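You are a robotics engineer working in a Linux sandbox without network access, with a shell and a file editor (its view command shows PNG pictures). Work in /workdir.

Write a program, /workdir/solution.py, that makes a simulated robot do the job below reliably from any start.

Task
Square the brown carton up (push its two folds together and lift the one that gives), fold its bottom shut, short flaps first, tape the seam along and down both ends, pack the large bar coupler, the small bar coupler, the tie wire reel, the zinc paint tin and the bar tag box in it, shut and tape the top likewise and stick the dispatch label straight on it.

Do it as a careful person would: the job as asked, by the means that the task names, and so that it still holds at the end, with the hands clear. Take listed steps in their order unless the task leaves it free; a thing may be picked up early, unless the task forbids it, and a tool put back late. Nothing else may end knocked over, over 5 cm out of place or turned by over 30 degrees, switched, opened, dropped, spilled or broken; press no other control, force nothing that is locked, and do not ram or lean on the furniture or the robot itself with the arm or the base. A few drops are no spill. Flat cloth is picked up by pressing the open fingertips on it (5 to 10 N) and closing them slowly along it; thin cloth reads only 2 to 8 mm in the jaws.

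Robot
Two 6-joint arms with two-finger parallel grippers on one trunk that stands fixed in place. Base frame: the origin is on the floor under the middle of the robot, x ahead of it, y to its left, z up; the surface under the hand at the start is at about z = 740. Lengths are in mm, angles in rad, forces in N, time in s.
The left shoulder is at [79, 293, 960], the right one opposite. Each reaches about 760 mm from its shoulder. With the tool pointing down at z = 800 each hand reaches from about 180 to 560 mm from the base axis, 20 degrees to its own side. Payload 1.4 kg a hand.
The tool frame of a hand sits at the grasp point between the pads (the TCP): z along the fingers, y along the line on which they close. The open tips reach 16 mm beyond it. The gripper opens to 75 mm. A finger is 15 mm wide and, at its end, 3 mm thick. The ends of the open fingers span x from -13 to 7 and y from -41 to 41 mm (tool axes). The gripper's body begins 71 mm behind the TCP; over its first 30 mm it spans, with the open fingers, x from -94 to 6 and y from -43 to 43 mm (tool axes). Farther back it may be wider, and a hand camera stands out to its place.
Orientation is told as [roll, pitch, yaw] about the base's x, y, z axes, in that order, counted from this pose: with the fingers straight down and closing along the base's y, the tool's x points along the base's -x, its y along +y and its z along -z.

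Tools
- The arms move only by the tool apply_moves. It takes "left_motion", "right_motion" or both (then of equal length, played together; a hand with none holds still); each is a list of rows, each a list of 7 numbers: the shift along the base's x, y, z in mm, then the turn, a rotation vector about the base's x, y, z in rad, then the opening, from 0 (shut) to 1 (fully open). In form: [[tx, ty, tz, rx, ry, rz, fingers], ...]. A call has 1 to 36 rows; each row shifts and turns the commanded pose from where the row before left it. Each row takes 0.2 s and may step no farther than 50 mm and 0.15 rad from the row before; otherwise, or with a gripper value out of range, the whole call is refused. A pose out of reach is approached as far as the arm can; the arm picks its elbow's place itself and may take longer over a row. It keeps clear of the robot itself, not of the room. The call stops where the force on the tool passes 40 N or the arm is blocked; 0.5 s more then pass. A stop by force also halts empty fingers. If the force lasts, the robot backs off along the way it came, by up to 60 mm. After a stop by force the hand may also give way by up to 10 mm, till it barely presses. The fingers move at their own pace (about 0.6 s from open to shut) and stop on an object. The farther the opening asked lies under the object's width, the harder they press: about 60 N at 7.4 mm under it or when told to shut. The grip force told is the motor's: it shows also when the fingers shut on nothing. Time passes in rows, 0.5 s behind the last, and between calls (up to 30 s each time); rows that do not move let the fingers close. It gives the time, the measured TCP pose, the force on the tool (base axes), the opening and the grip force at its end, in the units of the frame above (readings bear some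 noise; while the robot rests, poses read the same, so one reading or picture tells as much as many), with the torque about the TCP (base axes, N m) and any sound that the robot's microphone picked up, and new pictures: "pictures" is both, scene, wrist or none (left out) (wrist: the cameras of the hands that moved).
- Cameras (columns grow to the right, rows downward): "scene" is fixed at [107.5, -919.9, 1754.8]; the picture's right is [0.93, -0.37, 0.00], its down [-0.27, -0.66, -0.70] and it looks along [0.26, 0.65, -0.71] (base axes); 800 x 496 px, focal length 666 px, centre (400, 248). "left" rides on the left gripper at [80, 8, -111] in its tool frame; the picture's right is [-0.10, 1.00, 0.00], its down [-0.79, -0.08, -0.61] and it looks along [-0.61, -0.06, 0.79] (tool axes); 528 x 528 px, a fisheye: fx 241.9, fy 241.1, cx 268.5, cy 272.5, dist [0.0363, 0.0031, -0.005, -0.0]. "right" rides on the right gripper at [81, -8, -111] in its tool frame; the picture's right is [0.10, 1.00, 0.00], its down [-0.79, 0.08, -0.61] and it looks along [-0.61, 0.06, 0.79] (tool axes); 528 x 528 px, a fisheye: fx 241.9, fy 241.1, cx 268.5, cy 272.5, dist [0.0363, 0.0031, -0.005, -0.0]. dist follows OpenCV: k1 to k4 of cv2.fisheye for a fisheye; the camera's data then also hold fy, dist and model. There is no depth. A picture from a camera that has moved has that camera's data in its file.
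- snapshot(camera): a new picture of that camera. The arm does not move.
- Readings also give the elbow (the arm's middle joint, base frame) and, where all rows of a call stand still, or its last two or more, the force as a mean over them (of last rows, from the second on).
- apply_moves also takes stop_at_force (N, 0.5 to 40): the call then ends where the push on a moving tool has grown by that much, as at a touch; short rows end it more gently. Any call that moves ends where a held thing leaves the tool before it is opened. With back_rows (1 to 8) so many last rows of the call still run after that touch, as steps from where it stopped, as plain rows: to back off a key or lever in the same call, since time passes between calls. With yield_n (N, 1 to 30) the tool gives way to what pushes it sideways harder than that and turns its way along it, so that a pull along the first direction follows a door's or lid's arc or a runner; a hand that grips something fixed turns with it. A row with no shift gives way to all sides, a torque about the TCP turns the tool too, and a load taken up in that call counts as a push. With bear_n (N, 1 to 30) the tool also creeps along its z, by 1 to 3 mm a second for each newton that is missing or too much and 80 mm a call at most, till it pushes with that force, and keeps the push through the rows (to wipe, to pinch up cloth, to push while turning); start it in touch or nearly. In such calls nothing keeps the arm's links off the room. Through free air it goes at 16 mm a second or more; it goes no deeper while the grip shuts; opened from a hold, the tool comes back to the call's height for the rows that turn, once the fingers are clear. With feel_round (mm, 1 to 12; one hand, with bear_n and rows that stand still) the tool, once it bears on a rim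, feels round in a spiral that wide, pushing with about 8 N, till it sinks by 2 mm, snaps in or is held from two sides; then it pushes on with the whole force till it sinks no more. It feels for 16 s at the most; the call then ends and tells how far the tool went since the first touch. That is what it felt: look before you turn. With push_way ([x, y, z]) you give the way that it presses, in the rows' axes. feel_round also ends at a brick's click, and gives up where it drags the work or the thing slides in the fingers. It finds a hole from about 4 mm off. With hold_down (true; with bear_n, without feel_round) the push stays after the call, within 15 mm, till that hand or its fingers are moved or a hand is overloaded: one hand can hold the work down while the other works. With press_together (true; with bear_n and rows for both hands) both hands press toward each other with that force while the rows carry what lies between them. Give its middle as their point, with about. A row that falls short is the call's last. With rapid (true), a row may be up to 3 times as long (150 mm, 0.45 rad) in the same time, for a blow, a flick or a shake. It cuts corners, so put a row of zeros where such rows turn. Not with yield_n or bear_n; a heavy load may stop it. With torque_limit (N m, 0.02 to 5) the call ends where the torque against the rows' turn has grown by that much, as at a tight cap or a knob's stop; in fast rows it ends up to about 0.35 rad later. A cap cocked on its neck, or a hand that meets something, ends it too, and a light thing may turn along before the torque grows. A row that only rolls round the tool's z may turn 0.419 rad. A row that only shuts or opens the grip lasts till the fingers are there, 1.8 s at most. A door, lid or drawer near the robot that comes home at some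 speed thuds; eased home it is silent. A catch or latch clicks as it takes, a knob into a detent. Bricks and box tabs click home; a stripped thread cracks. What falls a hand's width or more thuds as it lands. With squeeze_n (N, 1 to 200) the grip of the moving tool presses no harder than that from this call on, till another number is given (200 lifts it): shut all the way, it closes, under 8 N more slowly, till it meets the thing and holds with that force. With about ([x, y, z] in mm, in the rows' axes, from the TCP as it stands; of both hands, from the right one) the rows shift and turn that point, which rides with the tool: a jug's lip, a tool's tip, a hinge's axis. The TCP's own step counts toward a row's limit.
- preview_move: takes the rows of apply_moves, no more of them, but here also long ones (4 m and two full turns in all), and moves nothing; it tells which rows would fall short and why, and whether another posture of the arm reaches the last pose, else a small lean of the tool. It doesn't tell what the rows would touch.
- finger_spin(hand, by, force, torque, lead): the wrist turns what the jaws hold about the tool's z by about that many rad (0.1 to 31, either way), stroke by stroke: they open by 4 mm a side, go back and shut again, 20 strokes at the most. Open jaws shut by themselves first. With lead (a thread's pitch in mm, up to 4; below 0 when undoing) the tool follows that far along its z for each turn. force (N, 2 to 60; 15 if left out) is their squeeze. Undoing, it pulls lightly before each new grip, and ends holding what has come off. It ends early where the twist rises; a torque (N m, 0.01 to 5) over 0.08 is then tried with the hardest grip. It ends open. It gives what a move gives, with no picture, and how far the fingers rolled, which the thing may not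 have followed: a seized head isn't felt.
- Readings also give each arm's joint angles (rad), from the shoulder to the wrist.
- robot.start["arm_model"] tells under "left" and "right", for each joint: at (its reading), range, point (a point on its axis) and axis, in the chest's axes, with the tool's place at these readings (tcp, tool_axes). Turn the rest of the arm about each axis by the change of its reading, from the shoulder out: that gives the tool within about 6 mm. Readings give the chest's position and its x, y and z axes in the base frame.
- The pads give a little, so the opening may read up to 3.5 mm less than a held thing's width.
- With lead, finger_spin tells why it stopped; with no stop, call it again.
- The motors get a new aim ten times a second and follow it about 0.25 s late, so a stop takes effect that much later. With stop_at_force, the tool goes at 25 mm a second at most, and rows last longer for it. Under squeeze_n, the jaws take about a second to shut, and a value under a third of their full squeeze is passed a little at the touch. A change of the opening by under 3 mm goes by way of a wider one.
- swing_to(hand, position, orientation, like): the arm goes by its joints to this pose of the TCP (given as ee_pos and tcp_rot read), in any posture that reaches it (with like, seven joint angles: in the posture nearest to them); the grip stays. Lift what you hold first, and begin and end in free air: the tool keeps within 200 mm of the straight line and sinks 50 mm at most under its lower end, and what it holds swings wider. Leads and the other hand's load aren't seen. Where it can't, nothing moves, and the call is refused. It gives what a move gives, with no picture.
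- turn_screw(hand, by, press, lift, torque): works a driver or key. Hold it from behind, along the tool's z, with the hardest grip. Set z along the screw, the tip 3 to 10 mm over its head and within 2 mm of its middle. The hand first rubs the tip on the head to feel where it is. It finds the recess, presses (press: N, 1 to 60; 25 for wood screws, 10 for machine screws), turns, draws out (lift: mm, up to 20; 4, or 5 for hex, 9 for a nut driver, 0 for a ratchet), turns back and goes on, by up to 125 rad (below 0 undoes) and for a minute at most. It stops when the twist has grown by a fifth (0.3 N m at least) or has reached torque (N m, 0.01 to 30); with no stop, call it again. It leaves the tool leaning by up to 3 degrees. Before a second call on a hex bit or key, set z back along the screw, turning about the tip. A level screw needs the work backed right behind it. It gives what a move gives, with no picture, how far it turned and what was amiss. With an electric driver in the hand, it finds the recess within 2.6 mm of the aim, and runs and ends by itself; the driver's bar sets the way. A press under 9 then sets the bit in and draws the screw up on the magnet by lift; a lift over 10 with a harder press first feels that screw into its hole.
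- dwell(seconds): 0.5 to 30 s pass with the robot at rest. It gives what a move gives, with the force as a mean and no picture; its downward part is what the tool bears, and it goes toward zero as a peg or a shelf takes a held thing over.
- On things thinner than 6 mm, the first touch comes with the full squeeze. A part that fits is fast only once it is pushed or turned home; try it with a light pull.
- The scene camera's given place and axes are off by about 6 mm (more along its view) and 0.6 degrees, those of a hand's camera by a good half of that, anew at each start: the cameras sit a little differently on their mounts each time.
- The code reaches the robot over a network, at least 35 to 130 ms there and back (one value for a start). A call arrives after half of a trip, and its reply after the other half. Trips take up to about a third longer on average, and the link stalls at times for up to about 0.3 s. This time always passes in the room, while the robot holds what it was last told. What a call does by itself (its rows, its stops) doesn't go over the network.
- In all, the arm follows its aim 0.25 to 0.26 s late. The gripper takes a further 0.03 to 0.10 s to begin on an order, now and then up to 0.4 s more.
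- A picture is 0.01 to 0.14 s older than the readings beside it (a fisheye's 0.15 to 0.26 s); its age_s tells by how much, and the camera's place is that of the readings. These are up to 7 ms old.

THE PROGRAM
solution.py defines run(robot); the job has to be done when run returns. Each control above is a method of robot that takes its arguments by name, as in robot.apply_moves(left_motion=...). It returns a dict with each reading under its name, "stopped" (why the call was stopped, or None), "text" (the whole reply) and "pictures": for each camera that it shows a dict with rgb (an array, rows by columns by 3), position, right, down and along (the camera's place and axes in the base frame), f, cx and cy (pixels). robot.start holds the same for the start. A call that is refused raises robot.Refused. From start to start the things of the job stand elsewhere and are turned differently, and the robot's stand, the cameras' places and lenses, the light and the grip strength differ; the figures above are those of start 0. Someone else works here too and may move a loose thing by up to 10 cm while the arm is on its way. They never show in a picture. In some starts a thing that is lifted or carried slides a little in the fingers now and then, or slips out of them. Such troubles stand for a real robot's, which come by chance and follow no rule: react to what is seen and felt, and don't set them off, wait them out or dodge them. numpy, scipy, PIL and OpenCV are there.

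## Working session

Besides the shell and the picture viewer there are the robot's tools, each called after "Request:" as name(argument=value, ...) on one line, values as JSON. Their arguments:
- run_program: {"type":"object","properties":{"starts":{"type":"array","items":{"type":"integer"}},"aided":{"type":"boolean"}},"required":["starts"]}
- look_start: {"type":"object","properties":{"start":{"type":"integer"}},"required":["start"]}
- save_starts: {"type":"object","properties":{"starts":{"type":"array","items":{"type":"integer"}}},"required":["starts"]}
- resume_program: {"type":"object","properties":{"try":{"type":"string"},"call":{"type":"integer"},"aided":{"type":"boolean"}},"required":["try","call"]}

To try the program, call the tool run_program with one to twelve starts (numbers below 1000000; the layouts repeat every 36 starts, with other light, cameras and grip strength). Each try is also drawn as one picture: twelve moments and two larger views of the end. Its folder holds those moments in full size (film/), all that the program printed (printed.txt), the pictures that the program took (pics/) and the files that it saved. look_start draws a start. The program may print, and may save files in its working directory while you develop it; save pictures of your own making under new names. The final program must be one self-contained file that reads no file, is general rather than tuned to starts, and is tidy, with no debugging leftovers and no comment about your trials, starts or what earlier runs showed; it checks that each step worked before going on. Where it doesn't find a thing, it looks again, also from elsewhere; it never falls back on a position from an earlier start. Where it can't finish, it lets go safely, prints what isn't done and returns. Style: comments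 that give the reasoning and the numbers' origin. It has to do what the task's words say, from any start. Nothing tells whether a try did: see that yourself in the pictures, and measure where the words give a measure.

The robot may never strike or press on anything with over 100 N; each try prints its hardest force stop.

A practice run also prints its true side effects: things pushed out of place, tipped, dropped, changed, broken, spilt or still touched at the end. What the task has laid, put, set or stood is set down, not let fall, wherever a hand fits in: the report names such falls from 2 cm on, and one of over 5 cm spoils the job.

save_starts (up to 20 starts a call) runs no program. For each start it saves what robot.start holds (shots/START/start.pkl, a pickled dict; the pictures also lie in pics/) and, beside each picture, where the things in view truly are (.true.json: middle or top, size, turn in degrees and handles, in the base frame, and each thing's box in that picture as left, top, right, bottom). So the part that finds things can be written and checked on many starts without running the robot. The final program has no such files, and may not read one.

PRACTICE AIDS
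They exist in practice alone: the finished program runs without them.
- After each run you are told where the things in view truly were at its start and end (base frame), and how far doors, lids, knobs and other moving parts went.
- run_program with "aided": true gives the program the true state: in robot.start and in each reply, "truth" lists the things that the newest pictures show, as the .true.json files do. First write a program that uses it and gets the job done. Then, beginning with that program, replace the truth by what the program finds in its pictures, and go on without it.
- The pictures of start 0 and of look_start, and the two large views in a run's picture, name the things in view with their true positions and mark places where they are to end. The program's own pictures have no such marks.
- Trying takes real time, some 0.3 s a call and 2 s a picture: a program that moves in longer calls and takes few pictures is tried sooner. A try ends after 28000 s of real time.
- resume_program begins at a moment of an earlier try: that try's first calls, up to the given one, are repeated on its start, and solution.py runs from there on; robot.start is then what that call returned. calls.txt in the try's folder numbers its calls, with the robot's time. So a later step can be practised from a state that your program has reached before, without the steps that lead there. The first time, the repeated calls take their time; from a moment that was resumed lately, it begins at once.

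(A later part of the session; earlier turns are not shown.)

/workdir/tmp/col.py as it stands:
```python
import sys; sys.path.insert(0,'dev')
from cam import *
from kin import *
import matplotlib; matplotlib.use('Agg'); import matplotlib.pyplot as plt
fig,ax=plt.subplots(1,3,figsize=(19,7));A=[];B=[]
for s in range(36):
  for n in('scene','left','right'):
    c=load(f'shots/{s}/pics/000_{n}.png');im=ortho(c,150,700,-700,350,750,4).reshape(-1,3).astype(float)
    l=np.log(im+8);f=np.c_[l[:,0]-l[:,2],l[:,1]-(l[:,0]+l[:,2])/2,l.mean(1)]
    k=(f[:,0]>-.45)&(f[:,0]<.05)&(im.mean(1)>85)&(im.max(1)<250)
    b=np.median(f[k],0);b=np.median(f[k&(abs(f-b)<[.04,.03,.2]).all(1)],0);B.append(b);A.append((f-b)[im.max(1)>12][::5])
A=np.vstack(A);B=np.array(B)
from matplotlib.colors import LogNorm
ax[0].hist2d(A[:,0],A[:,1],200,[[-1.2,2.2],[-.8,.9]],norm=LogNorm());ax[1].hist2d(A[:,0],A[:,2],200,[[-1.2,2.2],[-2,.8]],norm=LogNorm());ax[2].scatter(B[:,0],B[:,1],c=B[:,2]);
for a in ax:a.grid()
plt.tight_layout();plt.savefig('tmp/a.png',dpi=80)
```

View /workdir/tmp/a.png

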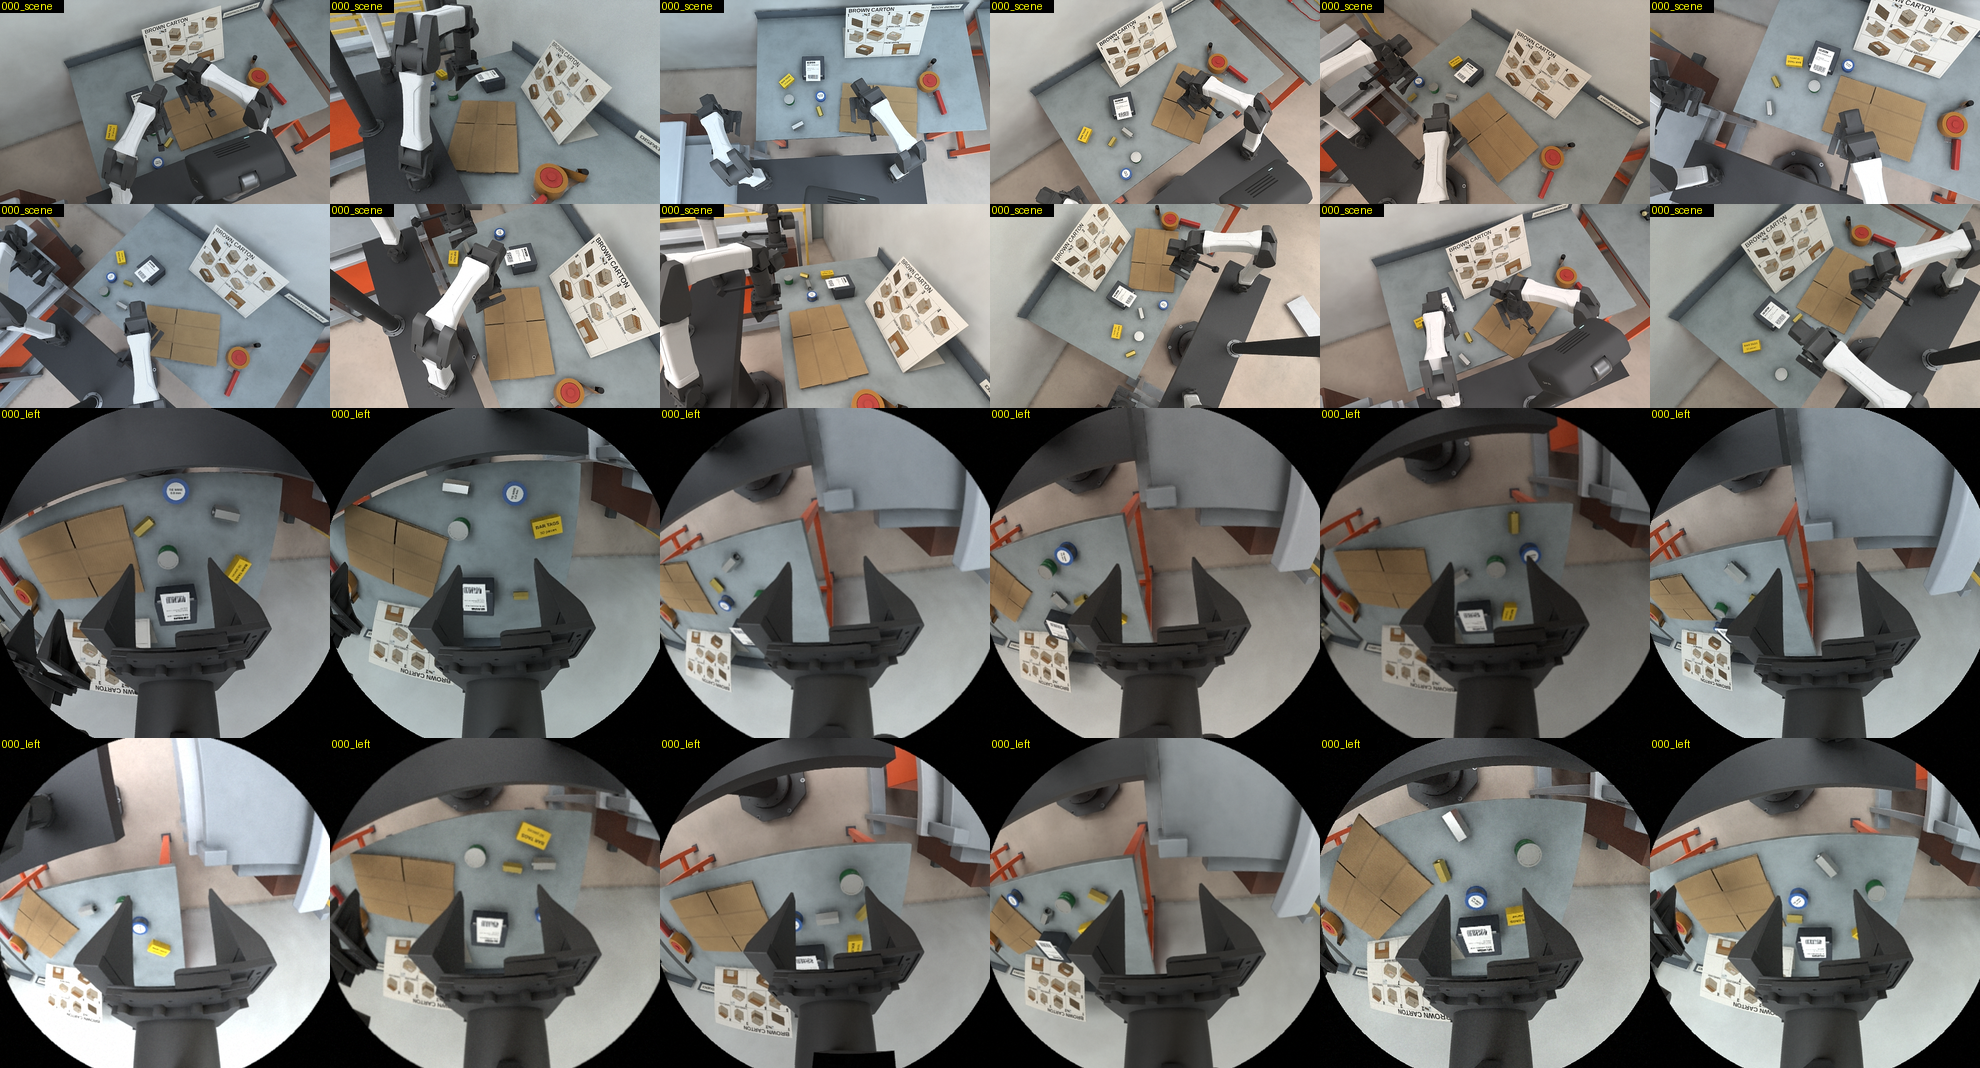

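```bash
cd /workdir; python3 - <<'P'
s=open('tmp/col.py').read().split('\n')
s=[l for l in s if 'matplotlib' not in l and 'hist2d' not in l and 'plt.tight' not in l and 'a.grid' not in l]
t='\n'.join(s).replace('fig,ax=plt.subplots(1,3,figsize=(19,7));','')+'''
o=[]
for j,r in((1,[-.8,.9]),(2,[-2,.8])):
    h=np.histogram2d(A[:,j],A[:,0],(170,340),[r,[-1.2,2.2]])[0];h=cv2.resize(cv2.applyColorMap((np.log1p(h)*30).clip(0,255).astype(np.uint8),cv2.COLORMAP_INFERNO),(680,340),interpolation=0)
    for x in np.arange(-1,2.1,.5): cv2.putText(h,'|%.1f'%x,(int((x+1.2)*200),335),0,.4,(255,255,255))
    for y in np.arange(r[0],r[1],.2): cv2.putText(h,'_%.1f'%y,(0,int((y-r[0])/(r[1]-r[0])*340)),0,.4,(255,255,255))
    o.append(h)
cv2.imwrite('tmp/a.png',np.hstack(o));print(B.min(0),B.mean(0),B.max(0))
'''
exec(t)
P
```

```text
[-0.21407026 -0.03322509  4.70933931] [-0.06759646  0.02394371  5.02081978] [0.0459097  0.04820566 5.47052679]
```

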